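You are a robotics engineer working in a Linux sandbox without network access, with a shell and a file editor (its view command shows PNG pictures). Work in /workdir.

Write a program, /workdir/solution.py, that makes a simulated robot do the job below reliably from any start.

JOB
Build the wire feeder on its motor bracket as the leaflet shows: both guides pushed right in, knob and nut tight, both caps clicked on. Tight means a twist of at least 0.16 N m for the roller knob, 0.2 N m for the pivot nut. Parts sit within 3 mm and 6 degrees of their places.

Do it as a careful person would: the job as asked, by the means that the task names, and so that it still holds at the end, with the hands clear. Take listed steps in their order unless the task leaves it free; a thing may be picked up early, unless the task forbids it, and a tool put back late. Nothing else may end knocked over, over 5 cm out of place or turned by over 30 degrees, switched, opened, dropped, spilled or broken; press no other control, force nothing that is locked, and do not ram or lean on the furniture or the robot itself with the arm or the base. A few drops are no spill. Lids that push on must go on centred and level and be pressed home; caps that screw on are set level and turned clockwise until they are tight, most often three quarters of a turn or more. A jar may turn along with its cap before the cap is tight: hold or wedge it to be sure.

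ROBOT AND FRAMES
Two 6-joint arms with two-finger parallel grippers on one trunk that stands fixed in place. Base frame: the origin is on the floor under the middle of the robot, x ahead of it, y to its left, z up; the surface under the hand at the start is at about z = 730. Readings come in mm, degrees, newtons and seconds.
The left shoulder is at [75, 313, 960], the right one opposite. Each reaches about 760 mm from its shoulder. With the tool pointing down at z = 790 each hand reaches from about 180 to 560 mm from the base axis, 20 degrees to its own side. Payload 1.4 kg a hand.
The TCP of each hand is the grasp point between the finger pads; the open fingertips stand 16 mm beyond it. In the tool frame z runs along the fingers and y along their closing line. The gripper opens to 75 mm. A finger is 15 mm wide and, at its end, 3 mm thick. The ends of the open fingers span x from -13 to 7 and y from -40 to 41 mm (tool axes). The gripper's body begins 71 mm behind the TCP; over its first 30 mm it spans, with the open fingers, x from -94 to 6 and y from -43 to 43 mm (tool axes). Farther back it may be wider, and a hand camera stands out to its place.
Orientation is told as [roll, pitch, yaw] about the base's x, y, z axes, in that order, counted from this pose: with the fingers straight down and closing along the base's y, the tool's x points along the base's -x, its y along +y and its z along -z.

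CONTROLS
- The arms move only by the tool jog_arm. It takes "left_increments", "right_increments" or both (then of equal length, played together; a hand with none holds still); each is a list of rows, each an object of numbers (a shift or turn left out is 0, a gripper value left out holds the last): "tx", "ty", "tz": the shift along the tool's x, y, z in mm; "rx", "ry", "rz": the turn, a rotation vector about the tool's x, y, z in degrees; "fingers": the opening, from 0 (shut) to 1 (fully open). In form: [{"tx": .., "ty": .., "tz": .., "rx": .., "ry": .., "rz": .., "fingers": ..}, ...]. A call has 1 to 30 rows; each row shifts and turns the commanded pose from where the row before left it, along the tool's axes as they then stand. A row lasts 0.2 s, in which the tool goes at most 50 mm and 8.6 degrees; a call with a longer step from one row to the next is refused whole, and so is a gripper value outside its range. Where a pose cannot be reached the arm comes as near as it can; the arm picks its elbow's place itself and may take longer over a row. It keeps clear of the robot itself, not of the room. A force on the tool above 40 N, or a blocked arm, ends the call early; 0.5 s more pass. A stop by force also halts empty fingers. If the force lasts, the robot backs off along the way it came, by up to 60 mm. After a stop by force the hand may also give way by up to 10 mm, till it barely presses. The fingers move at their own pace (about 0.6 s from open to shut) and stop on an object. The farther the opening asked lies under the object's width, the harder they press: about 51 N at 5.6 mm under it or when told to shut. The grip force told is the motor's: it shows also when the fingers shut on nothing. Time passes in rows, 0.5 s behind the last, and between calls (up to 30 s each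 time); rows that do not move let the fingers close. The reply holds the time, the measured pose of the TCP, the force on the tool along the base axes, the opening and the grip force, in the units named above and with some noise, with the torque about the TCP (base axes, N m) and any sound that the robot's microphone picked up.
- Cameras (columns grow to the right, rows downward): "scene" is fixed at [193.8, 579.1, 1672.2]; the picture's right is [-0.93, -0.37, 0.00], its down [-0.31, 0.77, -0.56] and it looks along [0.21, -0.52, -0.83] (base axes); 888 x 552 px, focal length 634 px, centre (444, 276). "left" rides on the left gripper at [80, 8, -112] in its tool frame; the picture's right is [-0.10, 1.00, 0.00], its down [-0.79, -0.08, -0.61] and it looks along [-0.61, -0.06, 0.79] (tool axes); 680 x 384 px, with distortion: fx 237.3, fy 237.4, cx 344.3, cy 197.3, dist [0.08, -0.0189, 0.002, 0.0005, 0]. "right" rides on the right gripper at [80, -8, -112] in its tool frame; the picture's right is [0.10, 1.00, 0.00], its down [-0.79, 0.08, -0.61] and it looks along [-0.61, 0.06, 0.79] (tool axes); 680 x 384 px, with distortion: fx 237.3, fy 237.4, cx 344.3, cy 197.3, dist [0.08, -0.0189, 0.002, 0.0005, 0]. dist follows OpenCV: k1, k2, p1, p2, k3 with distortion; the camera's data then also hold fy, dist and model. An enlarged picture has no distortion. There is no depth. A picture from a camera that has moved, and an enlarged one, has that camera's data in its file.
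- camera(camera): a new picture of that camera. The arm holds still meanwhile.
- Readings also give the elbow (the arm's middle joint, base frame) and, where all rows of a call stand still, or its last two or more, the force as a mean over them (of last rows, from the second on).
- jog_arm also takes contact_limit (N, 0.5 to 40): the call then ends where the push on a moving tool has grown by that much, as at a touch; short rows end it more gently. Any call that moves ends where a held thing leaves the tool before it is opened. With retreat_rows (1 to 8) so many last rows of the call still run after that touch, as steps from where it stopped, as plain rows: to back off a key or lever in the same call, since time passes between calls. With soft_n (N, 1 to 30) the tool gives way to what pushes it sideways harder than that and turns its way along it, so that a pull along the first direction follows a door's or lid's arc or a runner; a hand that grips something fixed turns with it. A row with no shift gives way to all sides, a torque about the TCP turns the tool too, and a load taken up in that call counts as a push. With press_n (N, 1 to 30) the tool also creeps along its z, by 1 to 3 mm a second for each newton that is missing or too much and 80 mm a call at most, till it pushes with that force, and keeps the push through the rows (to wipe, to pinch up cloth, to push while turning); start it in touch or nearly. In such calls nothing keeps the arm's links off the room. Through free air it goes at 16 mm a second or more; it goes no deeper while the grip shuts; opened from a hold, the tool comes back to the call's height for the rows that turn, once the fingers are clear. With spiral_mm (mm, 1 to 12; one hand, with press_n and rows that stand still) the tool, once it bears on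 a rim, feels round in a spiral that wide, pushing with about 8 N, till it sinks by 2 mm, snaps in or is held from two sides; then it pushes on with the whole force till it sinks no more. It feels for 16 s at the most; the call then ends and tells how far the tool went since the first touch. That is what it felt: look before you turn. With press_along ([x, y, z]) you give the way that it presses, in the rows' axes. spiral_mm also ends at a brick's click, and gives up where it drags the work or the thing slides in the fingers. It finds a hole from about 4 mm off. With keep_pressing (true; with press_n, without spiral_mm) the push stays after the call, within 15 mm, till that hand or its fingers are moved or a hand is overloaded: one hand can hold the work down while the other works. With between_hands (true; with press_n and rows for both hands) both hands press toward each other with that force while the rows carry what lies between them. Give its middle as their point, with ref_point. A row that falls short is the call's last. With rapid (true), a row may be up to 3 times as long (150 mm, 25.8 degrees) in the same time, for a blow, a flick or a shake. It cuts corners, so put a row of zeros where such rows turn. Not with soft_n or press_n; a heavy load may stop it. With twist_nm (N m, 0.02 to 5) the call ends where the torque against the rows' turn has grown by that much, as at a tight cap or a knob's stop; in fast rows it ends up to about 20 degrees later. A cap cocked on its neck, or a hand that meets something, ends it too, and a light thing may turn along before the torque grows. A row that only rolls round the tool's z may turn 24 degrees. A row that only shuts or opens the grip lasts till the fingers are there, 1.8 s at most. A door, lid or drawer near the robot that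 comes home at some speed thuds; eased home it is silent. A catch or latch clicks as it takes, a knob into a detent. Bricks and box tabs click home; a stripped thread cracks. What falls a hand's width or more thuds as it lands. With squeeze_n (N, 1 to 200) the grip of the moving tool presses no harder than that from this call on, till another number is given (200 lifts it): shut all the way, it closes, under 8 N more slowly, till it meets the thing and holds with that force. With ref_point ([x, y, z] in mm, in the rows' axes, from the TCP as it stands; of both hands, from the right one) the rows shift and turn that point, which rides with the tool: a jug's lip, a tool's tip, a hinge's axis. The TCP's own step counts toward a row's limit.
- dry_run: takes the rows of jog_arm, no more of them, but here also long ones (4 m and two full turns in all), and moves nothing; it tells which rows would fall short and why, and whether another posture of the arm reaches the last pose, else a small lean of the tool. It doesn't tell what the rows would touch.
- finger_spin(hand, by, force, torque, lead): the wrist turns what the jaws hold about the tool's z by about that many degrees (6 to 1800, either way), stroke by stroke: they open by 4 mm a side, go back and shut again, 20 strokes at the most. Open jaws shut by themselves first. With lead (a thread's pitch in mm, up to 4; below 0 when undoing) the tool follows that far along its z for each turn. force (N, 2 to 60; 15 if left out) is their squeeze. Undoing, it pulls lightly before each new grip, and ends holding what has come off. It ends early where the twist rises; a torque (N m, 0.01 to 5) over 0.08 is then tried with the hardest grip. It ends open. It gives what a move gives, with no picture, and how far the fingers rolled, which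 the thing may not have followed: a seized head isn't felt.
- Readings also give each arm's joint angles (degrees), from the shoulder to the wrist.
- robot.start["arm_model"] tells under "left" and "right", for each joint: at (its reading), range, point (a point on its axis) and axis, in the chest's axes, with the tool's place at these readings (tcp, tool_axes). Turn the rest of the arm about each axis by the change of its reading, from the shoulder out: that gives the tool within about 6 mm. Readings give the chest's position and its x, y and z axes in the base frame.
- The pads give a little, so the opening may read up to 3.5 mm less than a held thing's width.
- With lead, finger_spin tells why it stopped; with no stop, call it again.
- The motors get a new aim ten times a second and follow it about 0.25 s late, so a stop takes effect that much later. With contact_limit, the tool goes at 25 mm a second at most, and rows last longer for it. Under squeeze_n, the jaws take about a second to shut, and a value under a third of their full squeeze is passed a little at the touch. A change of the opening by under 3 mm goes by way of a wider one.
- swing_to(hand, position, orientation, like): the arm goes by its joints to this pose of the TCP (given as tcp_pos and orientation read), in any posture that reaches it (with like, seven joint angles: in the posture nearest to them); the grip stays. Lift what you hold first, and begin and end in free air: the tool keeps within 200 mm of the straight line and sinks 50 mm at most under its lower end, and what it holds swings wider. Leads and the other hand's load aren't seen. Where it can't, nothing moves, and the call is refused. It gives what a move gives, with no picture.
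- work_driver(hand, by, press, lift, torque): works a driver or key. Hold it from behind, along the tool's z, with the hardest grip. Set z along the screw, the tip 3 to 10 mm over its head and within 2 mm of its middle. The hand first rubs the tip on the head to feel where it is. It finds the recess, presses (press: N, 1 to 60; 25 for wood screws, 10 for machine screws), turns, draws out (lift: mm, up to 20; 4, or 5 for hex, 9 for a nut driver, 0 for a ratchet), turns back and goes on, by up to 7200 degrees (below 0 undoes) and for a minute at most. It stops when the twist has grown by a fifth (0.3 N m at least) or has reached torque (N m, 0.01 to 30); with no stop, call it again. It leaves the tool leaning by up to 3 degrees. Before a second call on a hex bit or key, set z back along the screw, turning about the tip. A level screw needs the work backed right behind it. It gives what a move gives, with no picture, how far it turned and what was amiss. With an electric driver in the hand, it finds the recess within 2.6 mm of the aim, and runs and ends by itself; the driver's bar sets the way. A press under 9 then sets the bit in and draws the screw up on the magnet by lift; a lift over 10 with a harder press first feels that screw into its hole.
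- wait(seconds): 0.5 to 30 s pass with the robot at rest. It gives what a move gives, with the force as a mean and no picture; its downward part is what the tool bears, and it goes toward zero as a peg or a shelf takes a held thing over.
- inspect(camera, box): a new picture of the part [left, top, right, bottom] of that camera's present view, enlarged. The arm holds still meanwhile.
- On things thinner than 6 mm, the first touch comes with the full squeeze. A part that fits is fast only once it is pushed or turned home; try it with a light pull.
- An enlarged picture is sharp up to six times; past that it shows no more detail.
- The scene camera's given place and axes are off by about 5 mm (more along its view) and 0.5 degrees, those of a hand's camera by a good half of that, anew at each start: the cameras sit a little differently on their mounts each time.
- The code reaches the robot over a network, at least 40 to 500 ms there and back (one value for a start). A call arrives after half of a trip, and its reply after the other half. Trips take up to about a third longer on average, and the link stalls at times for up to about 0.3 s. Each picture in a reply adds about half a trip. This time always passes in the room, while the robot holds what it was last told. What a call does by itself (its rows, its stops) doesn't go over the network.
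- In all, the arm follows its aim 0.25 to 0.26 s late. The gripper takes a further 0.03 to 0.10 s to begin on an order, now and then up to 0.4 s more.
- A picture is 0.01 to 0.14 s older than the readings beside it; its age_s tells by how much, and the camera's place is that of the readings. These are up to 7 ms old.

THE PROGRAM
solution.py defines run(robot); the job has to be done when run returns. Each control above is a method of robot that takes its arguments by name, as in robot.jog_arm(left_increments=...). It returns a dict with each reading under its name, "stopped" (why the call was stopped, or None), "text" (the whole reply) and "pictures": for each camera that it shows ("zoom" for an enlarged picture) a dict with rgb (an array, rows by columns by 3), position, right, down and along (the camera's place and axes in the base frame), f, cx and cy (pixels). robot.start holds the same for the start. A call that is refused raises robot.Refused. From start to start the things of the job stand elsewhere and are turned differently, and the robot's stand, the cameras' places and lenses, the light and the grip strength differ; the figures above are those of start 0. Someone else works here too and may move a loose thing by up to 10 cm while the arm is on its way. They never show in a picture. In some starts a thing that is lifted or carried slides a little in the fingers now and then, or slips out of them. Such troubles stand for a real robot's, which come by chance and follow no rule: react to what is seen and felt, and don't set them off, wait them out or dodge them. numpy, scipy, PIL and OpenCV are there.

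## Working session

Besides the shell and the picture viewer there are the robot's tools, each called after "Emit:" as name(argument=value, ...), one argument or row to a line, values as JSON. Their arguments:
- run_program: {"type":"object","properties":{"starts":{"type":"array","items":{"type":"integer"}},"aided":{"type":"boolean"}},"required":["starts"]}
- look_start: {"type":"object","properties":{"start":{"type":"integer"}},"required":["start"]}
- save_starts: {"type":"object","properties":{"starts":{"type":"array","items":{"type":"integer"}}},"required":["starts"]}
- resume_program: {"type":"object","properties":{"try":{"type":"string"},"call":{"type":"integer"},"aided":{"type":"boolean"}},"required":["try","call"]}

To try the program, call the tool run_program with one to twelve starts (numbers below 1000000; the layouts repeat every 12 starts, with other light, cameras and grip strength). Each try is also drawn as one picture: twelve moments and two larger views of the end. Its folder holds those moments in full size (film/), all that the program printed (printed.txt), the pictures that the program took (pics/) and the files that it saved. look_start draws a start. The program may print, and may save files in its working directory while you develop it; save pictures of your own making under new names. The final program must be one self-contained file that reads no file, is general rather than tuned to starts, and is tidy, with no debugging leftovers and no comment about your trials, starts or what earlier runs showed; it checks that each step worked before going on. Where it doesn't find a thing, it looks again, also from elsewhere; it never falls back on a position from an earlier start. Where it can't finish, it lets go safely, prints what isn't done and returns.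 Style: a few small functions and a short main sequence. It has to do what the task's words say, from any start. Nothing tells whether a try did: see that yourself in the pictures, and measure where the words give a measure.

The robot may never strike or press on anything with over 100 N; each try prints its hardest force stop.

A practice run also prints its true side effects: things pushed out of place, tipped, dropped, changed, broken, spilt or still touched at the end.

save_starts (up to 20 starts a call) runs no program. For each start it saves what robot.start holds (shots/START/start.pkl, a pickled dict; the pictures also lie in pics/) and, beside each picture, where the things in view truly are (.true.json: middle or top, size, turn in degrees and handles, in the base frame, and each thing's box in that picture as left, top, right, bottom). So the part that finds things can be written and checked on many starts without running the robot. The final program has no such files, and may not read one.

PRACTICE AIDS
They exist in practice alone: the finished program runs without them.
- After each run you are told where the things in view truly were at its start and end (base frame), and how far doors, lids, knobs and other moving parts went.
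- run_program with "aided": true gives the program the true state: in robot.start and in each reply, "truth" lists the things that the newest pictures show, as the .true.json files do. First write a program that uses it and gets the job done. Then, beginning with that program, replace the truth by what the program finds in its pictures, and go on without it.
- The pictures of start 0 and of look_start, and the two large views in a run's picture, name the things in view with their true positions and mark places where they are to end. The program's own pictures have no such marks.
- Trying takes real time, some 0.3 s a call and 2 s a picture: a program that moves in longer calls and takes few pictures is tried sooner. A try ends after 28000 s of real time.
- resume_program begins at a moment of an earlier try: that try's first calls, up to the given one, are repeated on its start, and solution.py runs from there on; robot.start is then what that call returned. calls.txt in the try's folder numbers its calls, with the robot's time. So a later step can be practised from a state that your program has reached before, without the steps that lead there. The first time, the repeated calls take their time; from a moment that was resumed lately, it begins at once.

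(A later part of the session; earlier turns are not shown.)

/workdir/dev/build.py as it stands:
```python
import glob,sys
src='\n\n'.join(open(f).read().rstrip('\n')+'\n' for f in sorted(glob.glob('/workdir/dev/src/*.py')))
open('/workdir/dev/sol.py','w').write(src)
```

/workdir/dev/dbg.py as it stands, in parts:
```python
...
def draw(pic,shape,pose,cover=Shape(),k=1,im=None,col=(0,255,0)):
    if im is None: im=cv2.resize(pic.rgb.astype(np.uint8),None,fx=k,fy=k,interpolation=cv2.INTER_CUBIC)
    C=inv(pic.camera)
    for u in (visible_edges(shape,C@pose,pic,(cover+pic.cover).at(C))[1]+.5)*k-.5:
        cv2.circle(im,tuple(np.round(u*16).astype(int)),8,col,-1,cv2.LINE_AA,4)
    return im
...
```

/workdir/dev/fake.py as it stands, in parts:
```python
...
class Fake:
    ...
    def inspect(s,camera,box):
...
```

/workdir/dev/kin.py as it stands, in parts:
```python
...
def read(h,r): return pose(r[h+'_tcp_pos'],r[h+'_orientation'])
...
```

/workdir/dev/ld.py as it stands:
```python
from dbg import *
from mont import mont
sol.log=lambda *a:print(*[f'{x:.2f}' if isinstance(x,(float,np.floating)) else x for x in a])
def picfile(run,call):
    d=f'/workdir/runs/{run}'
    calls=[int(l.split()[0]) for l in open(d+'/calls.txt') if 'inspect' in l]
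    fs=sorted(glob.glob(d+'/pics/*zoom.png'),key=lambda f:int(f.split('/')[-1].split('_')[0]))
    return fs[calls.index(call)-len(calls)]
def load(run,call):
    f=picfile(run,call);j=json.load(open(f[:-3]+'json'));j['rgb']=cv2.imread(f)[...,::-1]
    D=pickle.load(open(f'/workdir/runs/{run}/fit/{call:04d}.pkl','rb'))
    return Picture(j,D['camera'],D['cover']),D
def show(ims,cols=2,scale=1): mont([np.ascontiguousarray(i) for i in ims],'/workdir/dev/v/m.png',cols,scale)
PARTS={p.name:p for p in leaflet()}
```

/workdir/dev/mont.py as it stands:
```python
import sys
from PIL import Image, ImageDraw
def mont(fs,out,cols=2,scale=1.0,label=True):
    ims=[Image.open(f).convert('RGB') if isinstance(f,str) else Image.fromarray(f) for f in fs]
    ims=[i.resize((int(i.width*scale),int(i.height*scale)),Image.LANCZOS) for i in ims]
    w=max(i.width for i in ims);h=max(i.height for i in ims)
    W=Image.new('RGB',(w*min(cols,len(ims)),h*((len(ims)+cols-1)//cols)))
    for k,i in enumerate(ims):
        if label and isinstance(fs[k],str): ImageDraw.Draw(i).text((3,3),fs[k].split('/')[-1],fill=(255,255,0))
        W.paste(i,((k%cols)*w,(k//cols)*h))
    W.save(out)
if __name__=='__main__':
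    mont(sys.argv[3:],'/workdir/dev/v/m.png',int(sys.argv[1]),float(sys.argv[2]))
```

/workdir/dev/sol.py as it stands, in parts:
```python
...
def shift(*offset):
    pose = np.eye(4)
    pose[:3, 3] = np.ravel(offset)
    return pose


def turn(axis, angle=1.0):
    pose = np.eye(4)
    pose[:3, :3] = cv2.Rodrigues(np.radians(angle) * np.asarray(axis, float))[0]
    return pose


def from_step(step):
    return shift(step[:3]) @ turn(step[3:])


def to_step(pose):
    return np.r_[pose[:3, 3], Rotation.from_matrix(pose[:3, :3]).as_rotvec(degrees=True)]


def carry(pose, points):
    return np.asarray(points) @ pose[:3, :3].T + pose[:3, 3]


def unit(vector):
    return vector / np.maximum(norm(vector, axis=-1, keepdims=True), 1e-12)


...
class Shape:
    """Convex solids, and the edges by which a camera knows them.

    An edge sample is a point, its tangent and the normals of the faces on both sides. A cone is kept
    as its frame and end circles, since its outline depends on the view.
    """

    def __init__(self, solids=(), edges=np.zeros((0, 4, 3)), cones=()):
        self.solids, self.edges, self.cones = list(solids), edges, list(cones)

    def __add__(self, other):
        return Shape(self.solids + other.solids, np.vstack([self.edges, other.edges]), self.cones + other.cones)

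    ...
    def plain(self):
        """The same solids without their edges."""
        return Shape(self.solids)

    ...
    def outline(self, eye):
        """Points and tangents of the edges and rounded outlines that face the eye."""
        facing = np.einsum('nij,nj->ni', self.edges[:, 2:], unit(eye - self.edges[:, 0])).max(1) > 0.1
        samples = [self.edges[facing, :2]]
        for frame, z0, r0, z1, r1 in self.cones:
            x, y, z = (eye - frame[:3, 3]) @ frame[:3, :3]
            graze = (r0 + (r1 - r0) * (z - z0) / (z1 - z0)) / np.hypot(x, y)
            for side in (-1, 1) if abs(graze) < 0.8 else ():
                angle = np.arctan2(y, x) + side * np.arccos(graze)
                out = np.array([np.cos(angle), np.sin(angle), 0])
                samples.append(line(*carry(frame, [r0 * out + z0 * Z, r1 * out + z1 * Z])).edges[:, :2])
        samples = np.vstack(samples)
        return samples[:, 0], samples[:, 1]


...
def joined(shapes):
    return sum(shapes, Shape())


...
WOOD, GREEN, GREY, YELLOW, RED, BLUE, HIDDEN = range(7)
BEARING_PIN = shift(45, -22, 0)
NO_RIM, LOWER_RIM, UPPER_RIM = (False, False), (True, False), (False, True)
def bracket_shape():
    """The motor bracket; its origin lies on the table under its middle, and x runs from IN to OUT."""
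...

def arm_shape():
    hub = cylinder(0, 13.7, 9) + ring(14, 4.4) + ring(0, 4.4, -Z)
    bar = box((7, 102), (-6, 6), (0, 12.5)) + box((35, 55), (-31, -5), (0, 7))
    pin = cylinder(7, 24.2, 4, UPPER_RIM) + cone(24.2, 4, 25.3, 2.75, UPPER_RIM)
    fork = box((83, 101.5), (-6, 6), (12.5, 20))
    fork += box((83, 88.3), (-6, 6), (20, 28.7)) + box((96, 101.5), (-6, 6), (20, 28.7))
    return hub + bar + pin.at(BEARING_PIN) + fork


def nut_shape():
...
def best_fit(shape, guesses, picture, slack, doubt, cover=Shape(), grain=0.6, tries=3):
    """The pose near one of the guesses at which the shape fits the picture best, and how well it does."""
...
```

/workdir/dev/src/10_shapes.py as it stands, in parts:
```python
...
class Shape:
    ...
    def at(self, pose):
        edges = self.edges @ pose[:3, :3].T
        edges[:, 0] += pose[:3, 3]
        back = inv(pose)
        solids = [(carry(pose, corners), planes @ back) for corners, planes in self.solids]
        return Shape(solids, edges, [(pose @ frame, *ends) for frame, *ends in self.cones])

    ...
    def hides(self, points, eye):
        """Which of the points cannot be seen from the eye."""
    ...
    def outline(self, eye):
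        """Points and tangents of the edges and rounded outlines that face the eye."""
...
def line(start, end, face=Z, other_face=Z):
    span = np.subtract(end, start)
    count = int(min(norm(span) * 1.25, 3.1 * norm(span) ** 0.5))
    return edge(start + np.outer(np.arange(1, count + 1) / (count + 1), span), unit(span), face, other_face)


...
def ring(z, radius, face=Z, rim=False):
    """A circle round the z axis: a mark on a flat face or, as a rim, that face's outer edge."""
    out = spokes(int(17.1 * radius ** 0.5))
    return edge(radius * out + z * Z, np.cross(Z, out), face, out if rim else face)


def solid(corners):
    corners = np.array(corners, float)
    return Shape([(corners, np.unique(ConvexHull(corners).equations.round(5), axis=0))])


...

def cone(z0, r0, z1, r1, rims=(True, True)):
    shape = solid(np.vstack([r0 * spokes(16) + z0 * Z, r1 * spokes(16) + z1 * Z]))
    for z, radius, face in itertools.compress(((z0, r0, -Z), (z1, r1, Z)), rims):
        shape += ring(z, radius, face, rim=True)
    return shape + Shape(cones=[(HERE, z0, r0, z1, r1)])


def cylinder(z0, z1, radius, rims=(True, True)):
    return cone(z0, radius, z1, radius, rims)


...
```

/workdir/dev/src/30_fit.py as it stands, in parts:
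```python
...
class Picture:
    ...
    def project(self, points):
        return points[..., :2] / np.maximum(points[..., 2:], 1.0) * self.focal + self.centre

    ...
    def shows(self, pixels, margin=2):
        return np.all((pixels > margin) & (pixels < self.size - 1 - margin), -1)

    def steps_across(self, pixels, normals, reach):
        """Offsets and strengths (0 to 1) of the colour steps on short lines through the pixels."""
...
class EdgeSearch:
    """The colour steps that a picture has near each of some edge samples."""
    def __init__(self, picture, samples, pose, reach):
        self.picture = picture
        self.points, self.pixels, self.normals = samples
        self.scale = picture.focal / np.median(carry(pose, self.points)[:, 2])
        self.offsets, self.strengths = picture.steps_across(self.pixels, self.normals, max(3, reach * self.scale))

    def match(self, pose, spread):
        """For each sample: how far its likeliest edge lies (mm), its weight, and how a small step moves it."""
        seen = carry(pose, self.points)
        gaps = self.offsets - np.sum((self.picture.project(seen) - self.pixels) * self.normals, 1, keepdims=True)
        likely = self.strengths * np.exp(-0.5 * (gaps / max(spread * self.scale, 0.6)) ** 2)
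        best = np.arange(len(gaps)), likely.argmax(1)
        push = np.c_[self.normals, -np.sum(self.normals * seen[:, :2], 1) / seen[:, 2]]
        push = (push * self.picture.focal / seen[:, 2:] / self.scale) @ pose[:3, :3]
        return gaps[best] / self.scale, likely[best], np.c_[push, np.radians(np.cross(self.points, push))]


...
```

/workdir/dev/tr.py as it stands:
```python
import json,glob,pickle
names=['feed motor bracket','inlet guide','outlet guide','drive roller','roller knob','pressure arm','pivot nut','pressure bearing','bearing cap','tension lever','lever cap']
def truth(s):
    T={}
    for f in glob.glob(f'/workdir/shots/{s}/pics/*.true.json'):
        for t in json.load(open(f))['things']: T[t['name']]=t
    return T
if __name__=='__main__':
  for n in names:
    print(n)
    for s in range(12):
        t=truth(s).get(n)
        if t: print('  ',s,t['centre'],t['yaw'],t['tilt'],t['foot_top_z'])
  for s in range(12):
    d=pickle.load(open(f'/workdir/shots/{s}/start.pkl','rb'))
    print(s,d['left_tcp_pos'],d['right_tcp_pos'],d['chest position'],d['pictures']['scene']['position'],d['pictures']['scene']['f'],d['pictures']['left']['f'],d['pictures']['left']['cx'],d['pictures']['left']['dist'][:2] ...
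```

View /workdir/dev/v/m.png

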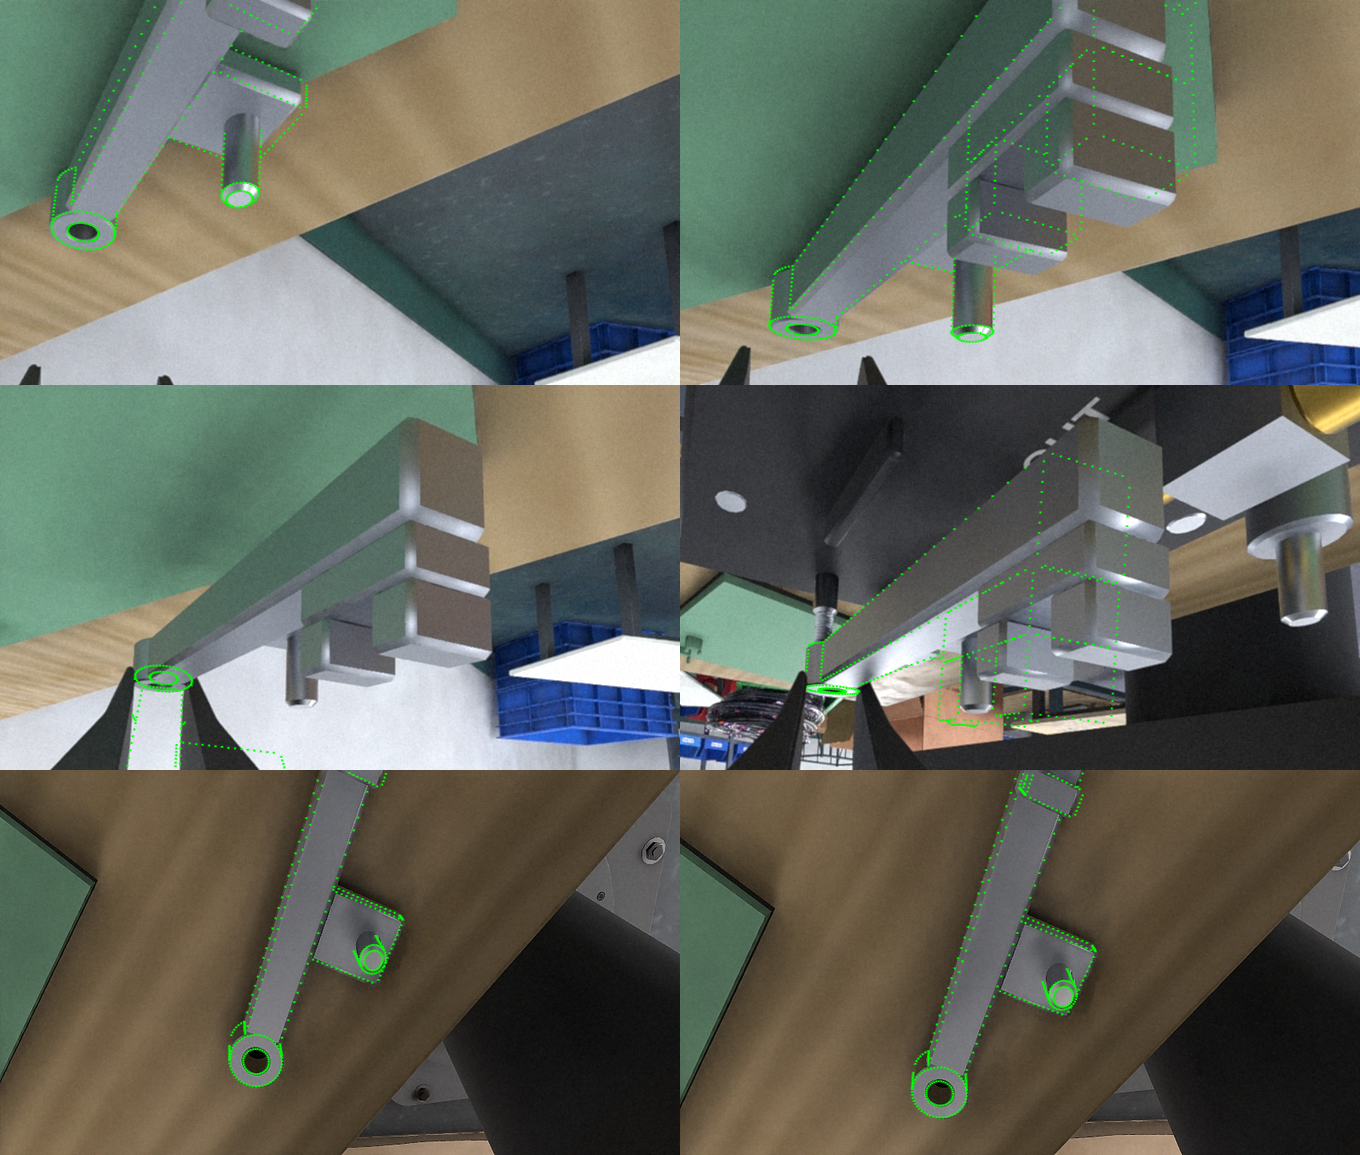

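```bash
cd /workdir/dev; python3 - <<'E'
import tr
for k,v in tr.truth(1).items(): print(k,v)
E
python3 - <<'E'
import re
def sub(f,a,b):
    s=open(f).read();assert s.count(a)==1,(f,a,s.count(a));open(f,'w').write(s.replace(a,b))
sub('/workdir/dev/src/10_shapes.py','''def cone(z0''','''def bevelled_box(xs, ys, zs, bevel):
    corners = np.array(list(itertools.product(xs, ys, zs)), float)
    outward = np.sign(corners - corners.mean(0))
    inner = corners - bevel * outward
    shape = solid(np.vstack([inner + bevel * outward * axis for axis in (X, Y, Z)]))
    for a, b in itertools.combinations(range(8), 2):
        faces = np.diag(outward[a])[outward[a] == outward[b]]
        for face in faces if len(faces) == 2 else ():
            shape += line(inner[a] + bevel * face, inner[b] + bevel * face, face, unit(faces.sum(0)))
    return shape


def cone(z0''')
sub('/workdir/dev/src/30_fit.py','''        self.picture = picture
        self.points, self.pixels, self.normals = samples
        self.scale = picture.focal / np.median(carry(pose, self.points)[:, 2])
        self.offsets, self.strengths = picture.steps_across(self.pixels, self.normals, max(3, reach * self.scale))
''','''        self.picture = picture
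        self.points, self.pixels, self.normals = samples
        self.scale = picture.focal / carry(pose, self.points)[:, 2:]
        usual = np.median(self.scale)
        offsets, self.strengths = picture.steps_across(self.pixels, self.normals * self.scale / usual, max(3, reach * usual))
        self.offsets = offsets * self.scale / usual
''')
sub('/workdir/dev/src/30_fit.py','max(spread * self.scale, 0.6)','np.maximum(spread * self.scale, 0.6)')
sub('/workdir/dev/src/30_fit.py','return gaps[best] / self.scale,','return (gaps / self.scale)[best],')
E
cat > ed.py <<'E'
import glob
def sub(f,a,b):
    f=glob.glob(f'/workdir/dev/src/{f}*')[0] if '/' not in f else f
    s=open(f).read();assert s.count(a)==1,(f,a,s.count(a));open(f,'w').write(s.replace(a,b))
def fn(f,name,new):
    """replace a top-level def/class or a method by new text"""
    import ast
    f=glob.glob(f'/workdir/dev/src/{f}*')[0];s=open(f).read();L=s.split('\n')
    n=[n for n in ast.walk(ast.parse(s)) if isinstance(n,(ast.FunctionDef,ast.ClassDef)) and n.name==name];assert len(n)==1,name
    n=n[0];a=min([n.lineno]+[d.lineno for d in n.decorator_list])-1
    L[a:n.end_lineno]=new.strip('\n').split('\n') if new else [];open(f,'w').write('\n'.join(L))
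E
cat >> ld.py <<'E'
def refine(make,par,obs,fixed=(),iters=5,reach=1.2,doubt=(5,5,5,5,5,5),hold=0.5):
    """obs: list of [pic,world pose]"""
    keys=[k for k in par if k not in fixed]
    for it in range(iters):
        sp=reach*(0.3**(it/max(1,iters-1)))
        S=make(**par);SS=[make(**{**par,k:par[k]+1e-4}) for k in keys]
        H=np.eye(len(keys))*hold;g=np.zeros(len(keys));res=[];keep=[]
        for o in obs:
            pic=o[0];C=inv(pic.camera);pose=C@o[1];eye=inv(pose)[:3,3];P,Tn=S.outline(eye);D=[]
            for s in SS:
                Q=s.outline(eye)[0];D.append((Q-P)/1e-4 if Q.shape==P.shape else P*0)
            D=np.array(D);D[:,np.abs(D).max((0,2))>5]=0
            f=~S.hides(P,eye)&~pic.cover.at(C).hides(carry(pose,P),np.zeros(3))&pic.shows(pic.project(carry(pose,P)))
            if f.sum()<10: continue
            px=pic.project(carry(pose,P[f]));al=unit(pic.project(carry(pose,P[f]+.1*Tn[f]))-px)
            e=EdgeSearch(pic,(P[f],px,al[:,::-1]*[1,-1]),pose,sp*2);gaps,w,J=e.match(pose,sp*.6)
            J=np.c_[J,np.einsum('ni,kni->nk',J[:,:3],D[:,f])]
            A=(J.T*w)@J;A[:6,:6]+=np.diag(.05/np.square(o[2] if len(o)>2 else doubt));b=(J.T*w)@gaps;res.append((np.sqrt((w*gaps**2).sum()/w.sum()),np.minimum(2*w,1).mean()))
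            Ai=inv(A[:6,:6]);H+=A[6:,6:]-A[6:,:6]@Ai@A[:6,6:];g+=b[6:]-A[6:,:6]@Ai@b[:6];keep.append((o,Ai,A[:6,6:],b[:6]))
        d=np.linalg.solve(H,g)
        for o,Ai,C,b in keep: o[1]=o[1]@from_step(Ai@(b-C@d))
        for k,v in zip(keys,d): par[k]+=v
    print('rms,q',np.mean(res,0),' '.join(f'{k}={v:.2f}' for k,v in par.items()))
    return par
E
python3 build.py; cat > e0.py <<'E'
from ld import *
def make(b=1,L=102,w=6,h=12,h2=19,h3=28.7,f0=82,f1=88,f2=96,p0=35,p1=55,py=-31,ph=7.5,pb=1,fb=1,hub=14,hr=9,hole=4.4,px=45,pyy=-22,pt=25.3,pc=24.2,pr=2.75,fw=6):
    s=cylinder(0,hub,hr)+ring(hub,hole)+ring(0,hole,-Z)
    s+=bevelled_box((6,L),(-w,w),(0,h),b)+bevelled_box((p0,p1),(py,-5),(0,ph),pb)
    s+=bevelled_box((f0,L),(-fw,fw),(h,h2),fb)+bevelled_box((f0,f1),(-fw,fw),(h2,h3),fb)+bevelled_box((f2,L),(-fw,fw),(h2,h3),fb)
    return s+(cylinder(7,pc,4,UPPER_RIM)+cone(pc,4,pt,pr,UPPER_RIM)).at(shift(px,pyy,0))
import inspect
par={k:v.default for k,v in inspect.signature(make).parameters.items()}
obs=[]
for r,cs in (('025_start1',(352,354,358,362,370,374,382,390,398,404)),('025_start9',(393,395,401,403,417,427))):
    for c in cs:
        p,D=load(r,c);T,q=best_fit(make(),[D['T']@turn(Z,a)@turn(Y,e) for a in (-6,-3,0,3,6) for e in (-6,-3,0,3,6)],p,4,(4,)*6);print(c,D['q'],q);obs.append([p,T])
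for c in (415,421,430,437,444,465,500):
    p,D=load('025_start1',c);T,q=best_fit(make(),[D['T']@PARTS['pressure arm'].seat],p,4,(4,)*6);print(c,q,to_step(inv(D['T']@PARTS['pressure arm'].seat)@T));obs.append([p,T])
for k in range(2): refine(make,par,obs,fixed=('px','pyy'))
show([draw(obs[k][0],make(**par),obs[k][1]) for k in (0,1,2,9,10,16)])
E
python3 e0.py
```

```text
feed motor bracket {'name': 'feed motor bracket', 'centre': [463.0, -117.0, 781.0], 'size': [170.0, 160.0, 102.0], 'yaw': -87.0, 'tilt': 0, 'foot_top_z': [730.0, 832.0], 'box': [200, 162, 316, 250]}
drive roller {'name': 'drive roller', 'centre': [236.0, -65.0, 736.0], 'size': [30.0, 30.0, 12.0], 'yaw': -176.0, 'tilt': 0, 'foot_top_z': [730.0, 742.0], 'box': [231, 56, 258, 84]}
inlet guide {'name': 'inlet guide', 'centre': [487.0, 124.0, 746.0], 'size': [54.0, 14.0, 14.0], 'yaw': -164.0, 'tilt': 7, 'foot_top_z': [735.0, 756.0], 'box': [383, 196, 394, 217]}
outlet guide {'name': 'outlet guide', 'centre': [456.0, -394.0, 746.0], 'size': [54.0, 14.0, 14.0], 'yaw': 127.0, 'tilt': 12, 'foot_top_z': [735.0, 756.0], 'box': [112, 208, 127, 224]}
pressure arm {'name': 'pressure arm', 'centre': [366.0, 235.0, 754.0], 'size': [111.0, 40.0, 29.0], 'yaw': -159.0, 'tilt': 0, 'foot_top_z': [740.0, 769.0], 'box': [443, 111, 483, 177]}
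pressure bearing {'name': 'pressure bearing', 'centre': [295.0, -183.0, 734.0], 'size': [26.0, 26.0, 9.0], 'yaw': -86.0, 'tilt': 0, 'foot_top_z': [730.0, 739.0], 'box': [172, 113, 194, 133]}
tension lever {'name': 'tension lever', 'centre': [285.0, -379.0, 738.0], 'size': [20.0, 118.0, 20.0], 'yaw': 5.0, 'tilt': 12, 'foot_top_z': [723.0, 753.0], 'box': [9, 115, 90, 140]}
roller knob {'name': 'roller knob', 'centre': [303.0, -70.0, 738.0], 'size': [27.0, 27.0, 17.0], 'yaw': 81.0, 'tilt': 0, 'foot_top_z': [730.0, 747.0], 'box': [248, 112, 269, 133]}
pivot nut {'name': 'pivot nut', 'centre': [493.0, 12.0, 737.0], 'size': [25.0, 25.0, 15.0], 'yaw': -4.0, 'tilt': 0, 'foot_top_z': [730.0, 745.0], 'box': [325, 206, 339, 219]}
bearing cap {'name': 'bearing cap', 'centre': [257.0, -464.0, 736.0], 'size': [14.0, 14.0, 12.0], 'yaw': -141.0, 'tilt': 0, 'foot_top_z': [730.0, 742.0], 'box': [-20, 110, -13, 120]}
lever cap {'name': 'lever cap', 'centre': [369.0, -481.0, 736.0], 'size': [14.0, 14.0, 12.0], 'yaw': -7.0, 'tilt': 0, 'foot_top_z': [730.0, 742.0], 'box': [27, 175, 44, 186]}
roller parts board {'name': 'roller parts board', 'centre': [403.0, 154.0, 742.0], 'size': [170.0, 200.0, 24.0], 'yaw': -103.0, 'tilt': 0, 'foot_top_z': [730.0, 754.0], 'box': [351, 95, 488, 212]}
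lever parts board {'name': 'lever parts board', 'centre': [423.0, -324.0, 742.0], 'size': [170.0, 200.0, 24.0], 'yaw': -96.0, 'tilt': 0, 'foot_top_z': [730.0, 754.0], 'box': [51, 145, 212, 237]}
352 0.48502837523036874 0.3956415668677162
354 0.3447266236908262 0.3464549368132975
358 0.37195885792076594 0.37241302006992644
362 0.41071461201713 0.41095786155488656
370 0.42165571130294577 0.43774720236632875
374 0.44049412013646155 0.4274412526916046
382 0.41829105928195864 0.36231113698793876
390 0.4275185932739358 0.42378616380844053
398 0.4221376099065769 0.38476841083232566
404 0.48553559234048116 0.45672950301241
393 0.5068685704078449 0.4488522144154294
395 0.4538055841239854 0.44508610631196927
401 0.551700053325085 0.4695976785474557
403 0.496197614362235 0.40740313135287937
417 0.5775118617068925 0.431423566316489
427 0.558827392762976 0.41403773601539356
415 0.4550978010867304 [-1.79  0.36 -0.98  0.93  2.02 -0.61]
421 0.42290553500603495 [-0.59 -0.52 -0.15  0.48  0.78  0.14]
430 0.4635363971452879 [-0.39 -0.48  0.27  0.77  0.74  0.06]
437 0.4434413165042446 [-0.06  0.57  0.61  2.   -0.13  1.42]
444 0.45478420565028504 [-2.05 -0.97  2.37  0.05  0.57  1.59]
465 0.4862533585828781 [-0.54  0.51  0.88  2.08  0.    1.46]
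500 0.4574885813419885 [-0.47  0.47  0.59  2.02 -0.1   1.54]
rms,q [0.16 0.57] b=1.09 L=101.29 w=6.35 h=12.67 h2=19.44 h3=28.15 f0=81.76 f1=87.93 f2=95.26 p0=34.89 p1=54.29 py=-30.30 ph=6.56 pb=0.05 fb=0.74 hub=13.59 hr=8.93 hole=4.65 px=45.00 pyy=-22.00 pt=24.50 pc=23.26 pr=2.75 fw=6.11
rms,q [0.15 0.66] b=1.42 L=100.71 w=6.84 h=13.41 h2=20.13 h3=28.38 f0=81.39 f1=87.34 f2=94.71 p0=34.67 p1=53.77 py=-30.05 ph=6.74 pb=0.02 fb=0.62 hub=13.64 hr=8.86 hole=4.68 px=45.00 pyy=-22.00 pt=24.55 pc=23.35 pr=2.72 fw=6.56
```

View /workdir/dev/v/m.png

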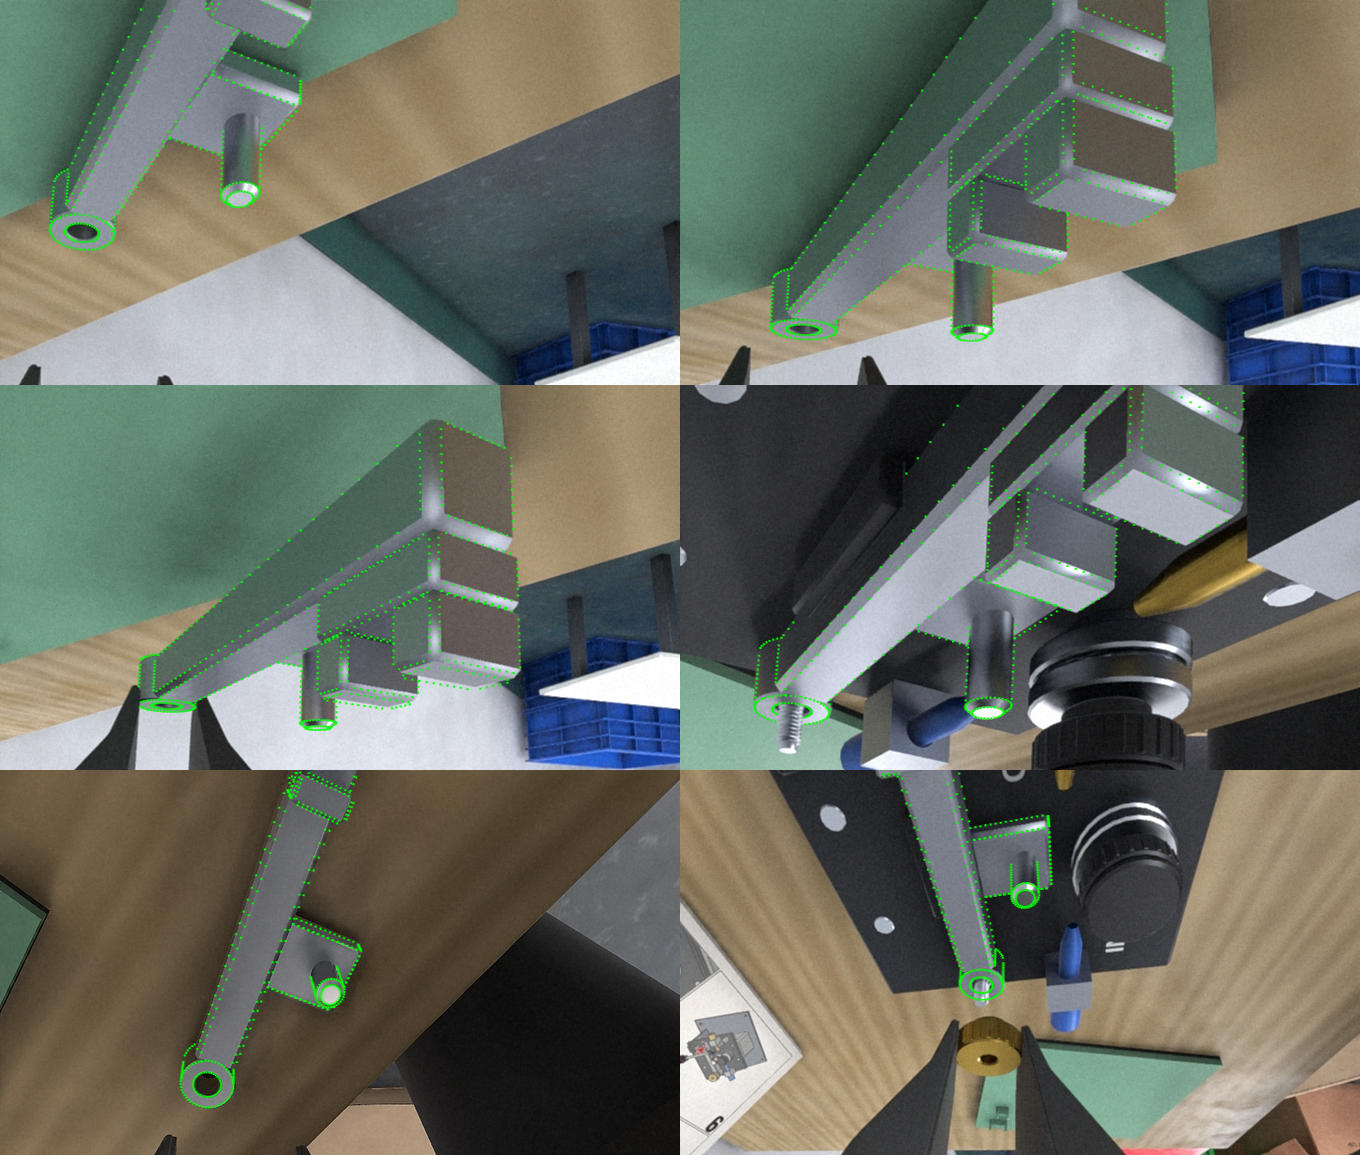

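```bash
cd /workdir/dev; sed -i 's/^def make(.*/def make(b=1.5,L=102,w=7,h=14,h2=21,h3=29,f0=82,f1=88,f2=96,p0=35,p1=55,py=-31,ph=7.5,pb=1,fb=1,hub=14,hr=9,hole=4.7,px=45,pyy=-22,pt=25.3,pc=24.2,pr=2.75,fw=7):/; s/fixed=(.px.,.pyy.)/fixed=("L",)/; s/range(2): refine/range(3): refine/' e0.py; python3 e0.py
```

```text
352 0.48502837523036874 0.5061383087309606
354 0.3447266236908262 0.5237014344456843
358 0.37195885792076594 0.5893829107450216
362 0.41071461201713 0.6570053485521211
370 0.42165571130294577 0.636711516798967
374 0.44049412013646155 0.6499677726793046
382 0.41829105928195864 0.5606806720533388
390 0.4275185932739358 0.6485695216646354
398 0.4221376099065769 0.6147958123341688
404 0.48553559234048116 0.6139351215757072
393 0.5068685704078449 0.5237225368768229
395 0.4538055841239854 0.44738965688648324
401 0.551700053325085 0.5310793873592722
403 0.496197614362235 0.45743060539597363
417 0.5775118617068925 0.4927053930132399
427 0.558827392762976 0.4654530494524064
415 0.4704757304221032 [ 2.69  0.13  2.98  1.93 -0.33 -0.09]
421 0.4820803479414525 [ 2.66  0.19  2.02  1.43 -0.87 -0.22]
430 0.4979400073066018 [ 2.66  0.22  2.55  1.91 -0.66 -0.2 ]
437 0.5481810920427018 [-1.31 -0.51  1.54  0.67  0.48  0.97]
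444 0.5837600983696623 [-1.41 -0.22  1.66  0.45  0.51  0.63]
465 0.5817959321187731 [-1.8  -0.18  1.78  0.46  0.56  0.65]
500 0.6101915927702221 [-1.69 -0.1   1.46  0.67  0.48  0.74]
rms,q [0.13 0.68] b=1.48 L=102.00 w=7.04 h=13.88 h2=20.92 h3=29.05 f0=81.97 f1=88.42 f2=96.00 p0=34.31 p1=55.77 py=-31.33 ph=6.94 pb=1.15 fb=1.00 hub=13.96 hr=9.00 hole=4.70 px=44.96 pyy=-22.88 pt=24.90 pc=23.65 pr=2.77 fw=7.11
rms,q [0.13 0.7 ] b=1.48 L=102.00 w=7.06 h=13.91 h2=20.96 h3=29.11 f0=81.92 f1=88.40 f2=96.00 p0=34.00 p1=56.00 py=-31.54 ph=6.90 pb=1.42 fb=1.00 hub=14.00 hr=9.01 hole=4.70 px=44.90 pyy=-22.99 pt=24.87 pc=23.63 pr=2.77 fw=7.13
rms,q [0.13 0.7 ] b=1.49 L=102.00 w=7.06 h=13.92 h2=20.99 h3=29.14 f0=81.89 f1=88.41 f2=96.00 p0=33.98 p1=55.99 py=-31.57 ph=6.92 pb=1.43 fb=1.00 hub=13.98 hr=9.00 hole=4.70 px=44.88 pyy=-22.99 pt=24.91 pc=23.67 pr=2.77 fw=7.13
```

```bash
cd /workdir/dev; python3 - <<'E'
from ed import *
fn('20_','arm_shape','''
def arm_shape():
    hub = cylinder(0, 14, 9) + ring(14, 4.7) + ring(0, 4.7, -Z)
    bar = bevelled_box((5, 102), (-7, 7), (0, 13.9), 1.5) + bevelled_box((34, 56), (-31.6, -5), (0, 7), 1.5)
    pin = cylinder(7, 23.7, 4, UPPER_RIM) + cone(23.7, 4, 25, 2.77, UPPER_RIM)
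    fork = bevelled_box((82, 102), (-7.1, 7.1), (13.9, 21), 1)
    fork += joined(bevelled_box(prong, (-7.1, 7.1), (21, 29.1), 1) for prong in ((82, 88.4), (96, 102)))
    return hub + bar + pin.at(BEARING_PIN) + fork
''')
sub('20_','shift(45, -22, 0)','shift(45, -23, 0)')
E
python3 build.py; cat > e1.py <<'E'
from ld import *
A=PARTS['pressure arm'];ims=[]
for c in (403,415,421,430,437,444,465,500,515,552):
    p,D=load('025_start1',c);S=D['T']@A.seat;T,q=best_fit(A.shape,[S@turn(Z,a) for a in range(-9,4,3)],p,3,(4,)*6);print(c,q,to_step(inv(S)@T))
    if c in (403,415,437,515): ims.append(draw(p,A.shape,T,im=draw(p,bracket_shape(),D['T'],k=1.3),k=1.3,col=(255,0,0)))
show(ims)
E
sed -i "s/return Picture(j,D\['camera'\],D\['cover'\]),D/return Picture(j,D['camera'],Shape(D['cover'].solids[-4:]) if bare else D['cover']),D/; s/def load(run,call)/def load(run,call,bare=False)/" ld.py; python3 e1.py
```

```text
403 0.7435868896742428 [ 0.21 -0.11 -0.02 -0.17 -0.01  0.42]
415 0.6224315880465687 [0.94 0.22 1.22 0.1  0.36 0.21]
421 0.6407308986214716 [ 0.84  0.4   0.77  0.19  0.02 -0.1 ]
430 0.7026250350719994 [ 0.97  0.38  0.92  0.36 -0.09 -0.13]
437 0.6160254719687417 [0.36 0.23 0.13 0.69 0.01 0.57]
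444 0.6535019114973213 [0.25 0.21 0.22 0.65 0.05 0.54]
465 0.6362436830075445 [-0.06  0.24  0.24  0.51  0.03  0.54]
500 0.6995861948799532 [-0.45  0.24  0.43  0.73  0.16  0.62]
515 0.6723324908127172 [ 0.47  0.1   0.1   0.   -0.3  -7.32]
552 0.6810384923097069 [ 0.38  0.27  0.57  0.7   0.12 -7.33]
```

View /workdir/dev/v/m.png

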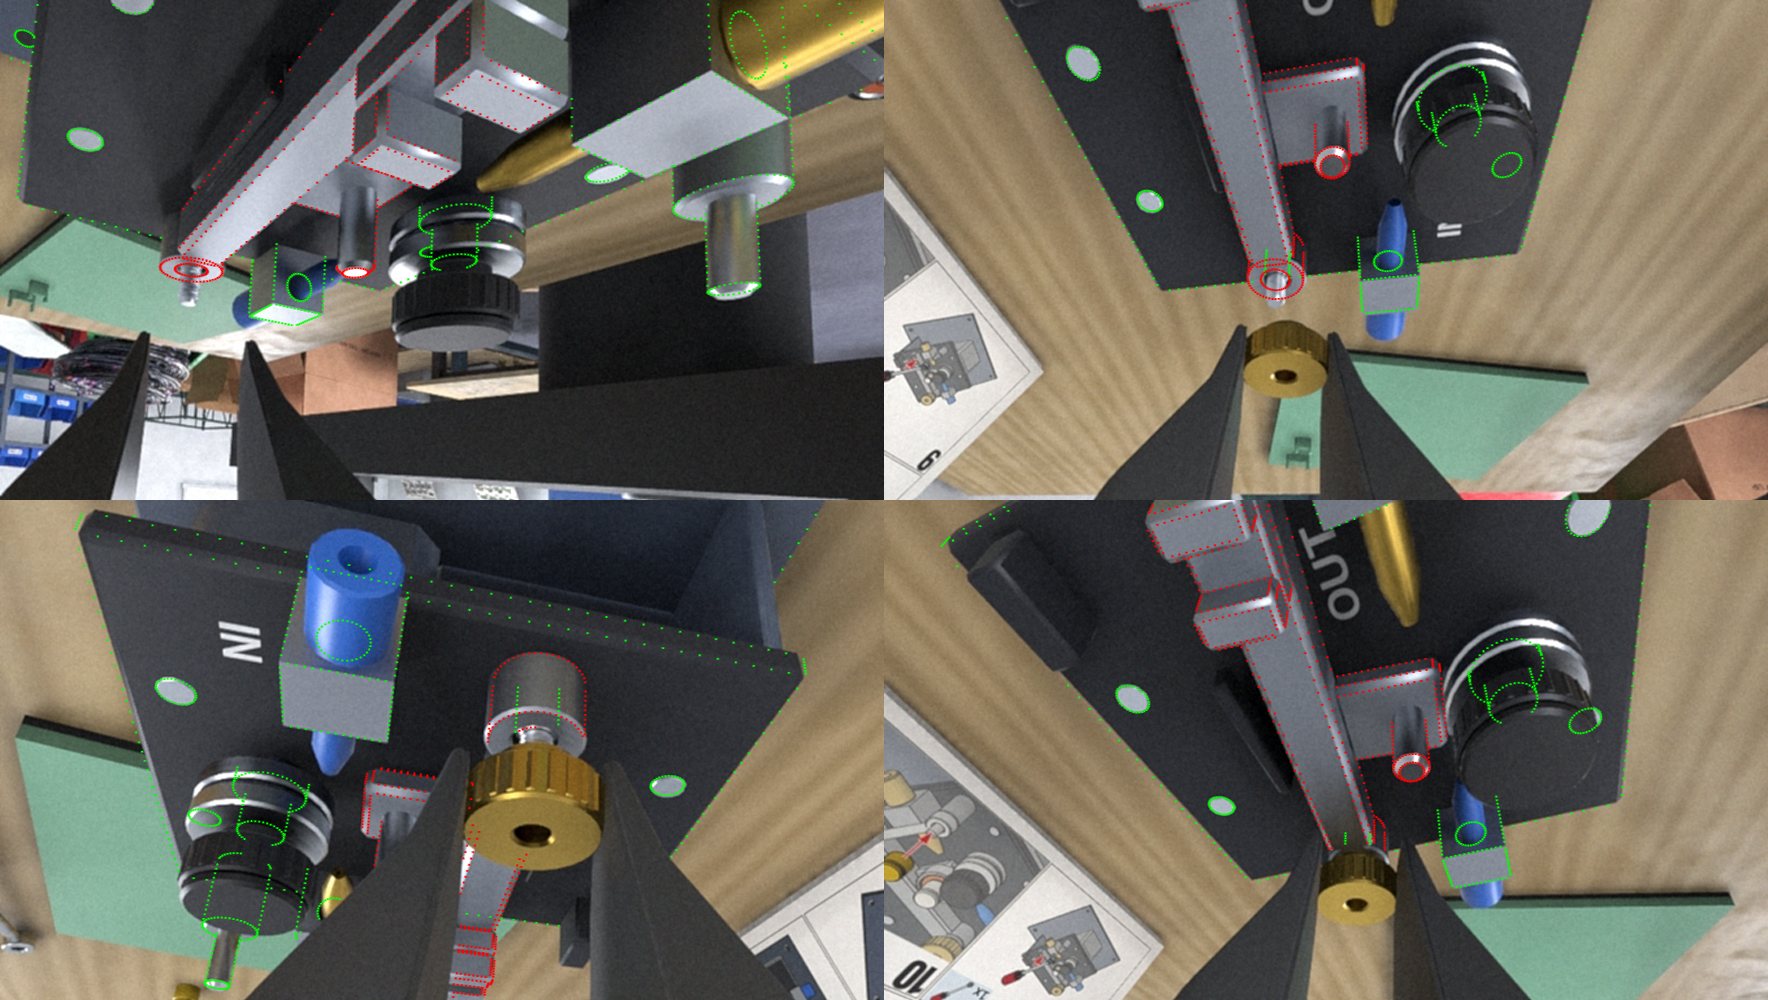

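```bash
cd /workdir/dev; cat > e2.py <<'E'
from ld import *
import inspect,re
def make(bx=85,by=80,bh=4,bb=1,sx=74,sy=68,sr=3.25,sz=4,px=60,py=65,p0=60,p1=66,pb=1,cr=3.8,cz=66,c1x=24,c1y=-54,c2x=20,c2y=52,k0=44,k1=60,kw=9,kt=85,ky=-20,kr=4.35,kz=78,s1=71.2,s1r=8,s2=82,s2r=5,shy=-36,vx=-45,vy=16,vr=4,lx=47,ly=-46,l1=85.3,l1r=7,l2=101,l2r=3,l3=102,l3r=2.2,l4=86,l4r=6.3):
    base = bevelled_box((-bx,bx), (-by,by), (0, bh),bb)
    base += joined(ring(sz, sr).at(shift(x, y, 0)) for x in (-sx,sx) for y in (-sy,sy))
    stand = box((-28, 28), (-64, -8), (4, 60)) + box((-55, 57), (59, 63), (4, 60))
    plate = bevelled_box((-px,px), (-py,py), (p0,p1),pb)
    plate += joined(ring(cz, cr).at(shift(x, y, 0)) for x, y in ((-c1x,c1y), (c1x,c1y), (-c2x,c2y), (c2x,c2y)))
    stops = box((-15, 20), (25, 29), (65, 74)) + box((37, 57), (46, 54), (65, 80))
    block = box((k0,k1), (-kw,kw), (63, kt))
    block += (ring(k0, kr, -Z) + ring(k1,kr)).at(shift(0, 0, kz) @ turn(Y, 90))
    blocks = joined(block.at(shift(0, ky, 0) @ turn(Z, angle)) for angle in (0, 180))
    shaft = cylinder(66,s1,s1r, UPPER_RIM) + cylinder(72, s2,s2r, UPPER_RIM) + cylinder(82, 93.5, 3).plain()
    pivot = cylinder(66, 79, vr, NO_RIM) + cylinder(79, 89.5, 3).plain()
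    post = cylinder(66,l1,l1r)+cone(l1,l1r,l4,l4r,UPPER_RIM) + cylinder(86,l2,l2r, UPPER_RIM)+cone(l2,l2r,l3,l3r,UPPER_RIM)
    return base + stand.plain() + plate + stops.plain() + blocks + shaft.at(shift(0,shy,0)) + pivot.at(shift(vx,vy,0)) + post.at(shift(lx,ly,0))
par={k:v.default for k,v in inspect.signature(make).parameters.items()}
obs=[]
for r in ('025_start1','025_start9','025_start3','025_start6'):
    cs=[int(m[1]) for l in open(f'../runs/{r}/o.txt') if (m:=re.match(r'\[(\d+)\] bracket',l))]
    for c in [c for c in cs if c<35]+[c for c in cs if c>35][::4]:
        p,D=load(r,c)
        if D['q']>.5: obs.append([p,D['T']])
print(len(obs))
for k in range(3): refine(make,par,obs,fixed=('bx','by','p1'),iters=3,reach=.8)
E
time python3 e2.py
```

```text
95
rms,q [0.13 0.68] bx=85.00 by=80.00 bh=4.91 bb=0.52 sx=74.09 sy=68.08 sr=3.33 sz=5.13 px=59.97 py=64.97 p0=60.22 p1=66.00 pb=0.44 cr=3.87 cz=67.06 c1x=24.06 c1y=-54.14 c2x=20.04 c2y=52.15 k0=43.96 k1=60.20 kw=9.07 kt=86.10 ky=-19.97 kr=4.36 kz=79.16 s1=72.06 s1r=7.96 s2=82.74 s2r=4.89 shy=-36.02 vx=-45.09 vy=16.13 vr=3.88 lx=47.12 ly=-46.04 l1=86.20 l1r=6.97 l2=101.99 l2r=2.90 l3=103.25 l3r=1.94 l4=87.33 l4r=6.17
rms,q [0.12 0.7 ] bx=85.00 by=80.00 bh=4.72 bb=0.04 sx=74.15 sy=68.13 sr=3.33 sz=5.45 px=60.03 py=65.01 p0=60.87 p1=66.00 pb=0.16 cr=3.88 cz=67.49 c1x=24.07 c1y=-54.17 c2x=20.05 c2y=52.15 k0=43.97 k1=60.22 kw=9.08 kt=86.56 ky=-19.98 kr=4.36 kz=79.62 s1=72.51 s1r=7.96 s2=83.19 s2r=4.89 shy=-36.04 vx=-45.15 vy=16.13 vr=3.83 lx=47.13 ly=-46.06 l1=86.66 l1r=6.98 l2=102.45 l2r=2.90 l3=103.72 l3r=1.92 l4=87.79 l4r=6.14
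rms,q [0.12 0.72] bx=85.00 by=80.00 bh=4.77 bb=-0.05 sx=74.14 sy=68.12 sr=3.33 sz=5.67 px=60.03 py=65.01 p0=61.30 p1=66.00 pb=0.02 cr=3.87 cz=67.73 c1x=24.06 c1y=-54.15 c2x=20.04 c2y=52.11 k0=43.94 k1=60.19 kw=9.07 kt=86.80 ky=-19.98 kr=4.36 kz=79.87 s1=72.76 s1r=7.96 s2=83.43 s2r=4.89 shy=-36.03 vx=-45.17 vy=16.09 vr=3.80 lx=47.11 ly=-46.05 l1=86.91 l1r=6.98 l2=102.69 l2r=2.89 l3=103.96 l3r=1.92 l4=88.02 l4r=6.13
real	0m42.297s
user	0m41.760s
sys	0m0.288s
```

```bash
cd /workdir/dev; python3 - <<'E'
from ed import *
sub('10_','''    An edge sample is a point, its tangent and the normals of the faces on both sides. A cone is kept
    as its frame and end circles, since its outline depends on the view.''','''    An edge sample is a point, its tangent, two normals of which one must face the eye, and one that must not.
    A cone is kept as its frame and end circles, since its outline depends on the view.''')
sub('10_','np.zeros((0, 4, 3))','np.zeros((0, 5, 3))')
sub('10_','''        facing = np.einsum('nij,nj->ni', self.edges[:, 2:], unit(eye - self.edges[:, 0])).max(1) > 0.1
        samples = [self.edges[facing, :2]]''','''        facing = np.einsum('nij,nj->in', self.edges[:, 2:], unit(eye - self.edges[:, 0]))
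        samples = [self.edges[(facing[:2].max(0) > 0.1) & (facing[2] <= 0.1), :2]]''')
fn('10_','edge','''
def edge(points, tangents, face, other_face, away=0):
    return Shape(edges=np.stack(np.broadcast_arrays(points, tangents, face, other_face, away), 1))
''')
fn('10_','line','''
def line(start, end, face=Z, other_face=Z, away=0):
    span = np.subtract(end, start)
    count = int(min(norm(span) * 1.25, 3.1 * norm(span) ** 0.5))
    return edge(start + np.outer(np.arange(1, count + 1) / (count + 1), span), unit(span), face, other_face, away)
''')
fn('10_','bevelled_box','''
def bevelled_box(xs, ys, zs, bevel, dark=False):
    """A box with cut edges; of a dark one only the outline shows."""
    corners = np.array(list(itertools.product(xs, ys, zs)), float)
    outward = np.sign(corners - corners.mean(0))
    inner = corners - bevel * outward
    shape = solid(np.vstack([inner + bevel * outward * axis for axis in (X, Y, Z)]))
    for a, b in itertools.combinations(range(8), 2):
        faces = np.diag(outward[a])[outward[a] == outward[b]]
        for face in faces if len(faces) == 2 else ():
            cut = unit(faces.sum(0))
            for normals in ((face, face, cut), (cut, cut, face)) if dark else [(face, cut)]:
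                shape += line(inner[a] + bevel * face, inner[b] + bevel * face, *normals)
    return shape
''')
E
python3 build.py; sed -i 's/(0, bh),bb)/(0, bh),bb,True)/; s/(p0,p1),pb)/(p0,p1),pb,True)/; s/p0=60,p1=66,pb=1,/p0=58,p1=66,pb=1.5,/; s/fixed=(.bx.,.by.,.p1.)/fixed=("bx","by","kt")/' e2.py; cat >> e2.py <<'E'
show([draw(obs[k][0],make(**par),obs[k][1]) for k in (1,4,14,20)])
E
python3 e2.py
```

```text
95
rms,q [0.11 0.78] bx=85.00 by=80.00 bh=3.51 bb=0.49 sx=74.03 sy=68.01 sr=3.33 sz=4.05 px=59.94 py=64.93 p0=57.98 p1=65.81 pb=1.63 cr=3.87 cz=65.96 c1x=24.03 c1y=-54.08 c2x=20.01 c2y=52.01 k0=43.89 k1=60.10 kw=9.06 kt=85.00 ky=-19.97 kr=4.35 kz=78.06 s1=70.97 s1r=7.95 s2=81.63 s2r=4.89 shy=-35.99 vx=-45.01 vy=16.06 vr=3.88 lx=47.04 ly=-45.99 l1=85.08 l1r=6.95 l2=100.86 l2r=2.90 l3=102.11 l3r=1.94 l4=86.21 l4r=6.16
rms,q [0.11 0.78] bx=85.00 by=80.00 bh=3.49 bb=0.48 sx=74.03 sy=68.01 sr=3.33 sz=4.05 px=59.93 py=64.92 p0=57.98 p1=65.80 pb=1.63 cr=3.87 cz=65.96 c1x=24.03 c1y=-54.08 c2x=20.01 c2y=52.01 k0=43.88 k1=60.10 kw=9.06 kt=85.00 ky=-19.97 kr=4.35 kz=78.06 s1=70.96 s1r=7.95 s2=81.61 s2r=4.89 shy=-35.99 vx=-45.04 vy=16.07 vr=3.86 lx=47.04 ly=-45.99 l1=85.07 l1r=6.95 l2=100.85 l2r=2.89 l3=102.11 l3r=1.92 l4=86.20 l4r=6.12
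rms,q [0.11 0.78] bx=85.00 by=80.00 bh=3.49 bb=0.48 sx=74.03 sy=68.01 sr=3.33 sz=4.05 px=59.93 py=64.92 p0=57.98 p1=65.80 pb=1.63 cr=3.87 cz=65.96 c1x=24.03 c1y=-54.08 c2x=20.01 c2y=52.01 k0=43.88 k1=60.10 kw=9.06 kt=85.00 ky=-19.97 kr=4.35 kz=78.06 s1=70.96 s1r=7.95 s2=81.61 s2r=4.88 shy=-35.99 vx=-45.05 vy=16.07 vr=3.85 lx=47.04 ly=-45.99 l1=85.07 l1r=6.95 l2=100.85 l2r=2.89 l3=102.11 l3r=1.91 l4=86.20 l4r=6.11Traceback (most recent call last):
  File "/workdir/dev/e2.py", line 26, in <module>
    show([draw(obs[k][0],make(**par),obs[k][1]) for k in (1,4,14,20)])
          ~~~~^^^^^^^^^^^^^^^^^^^^^^^^^^^^^^^^^
  File "/workdir/dev/dbg.py", line 28, in draw
    for u in (visible_edges(shape,C@pose,pic,(cover+pic.cover).at(C))[1]+.5)*k-.5:
                                              ~~~~~^~~~~~~~~~
  File "/workdir/dev/sol.py", line 87, in __add__
    return Shape(self.solids + other.solids, np.vstack([self.edges, other.edges]), self.cones + other.cones)
                                             ~~~~~~~~~^^^^^^^^^^^^^^^^^^^^^^^^^^^
    return _nx.concatenate(arrs, 0, dtype=dtype, casting=casting)
           ~~~~~~~~~~~~~~~^^^^^^^^^^^^^^^^^^^^^^^^^^^^^^^^^^^^^^^
ValueError: all the input array dimensions except for the concatenation axis must match exactly, but along dimension 1, the array at index 0 has size 5 and the array at index 1 has size 4
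```

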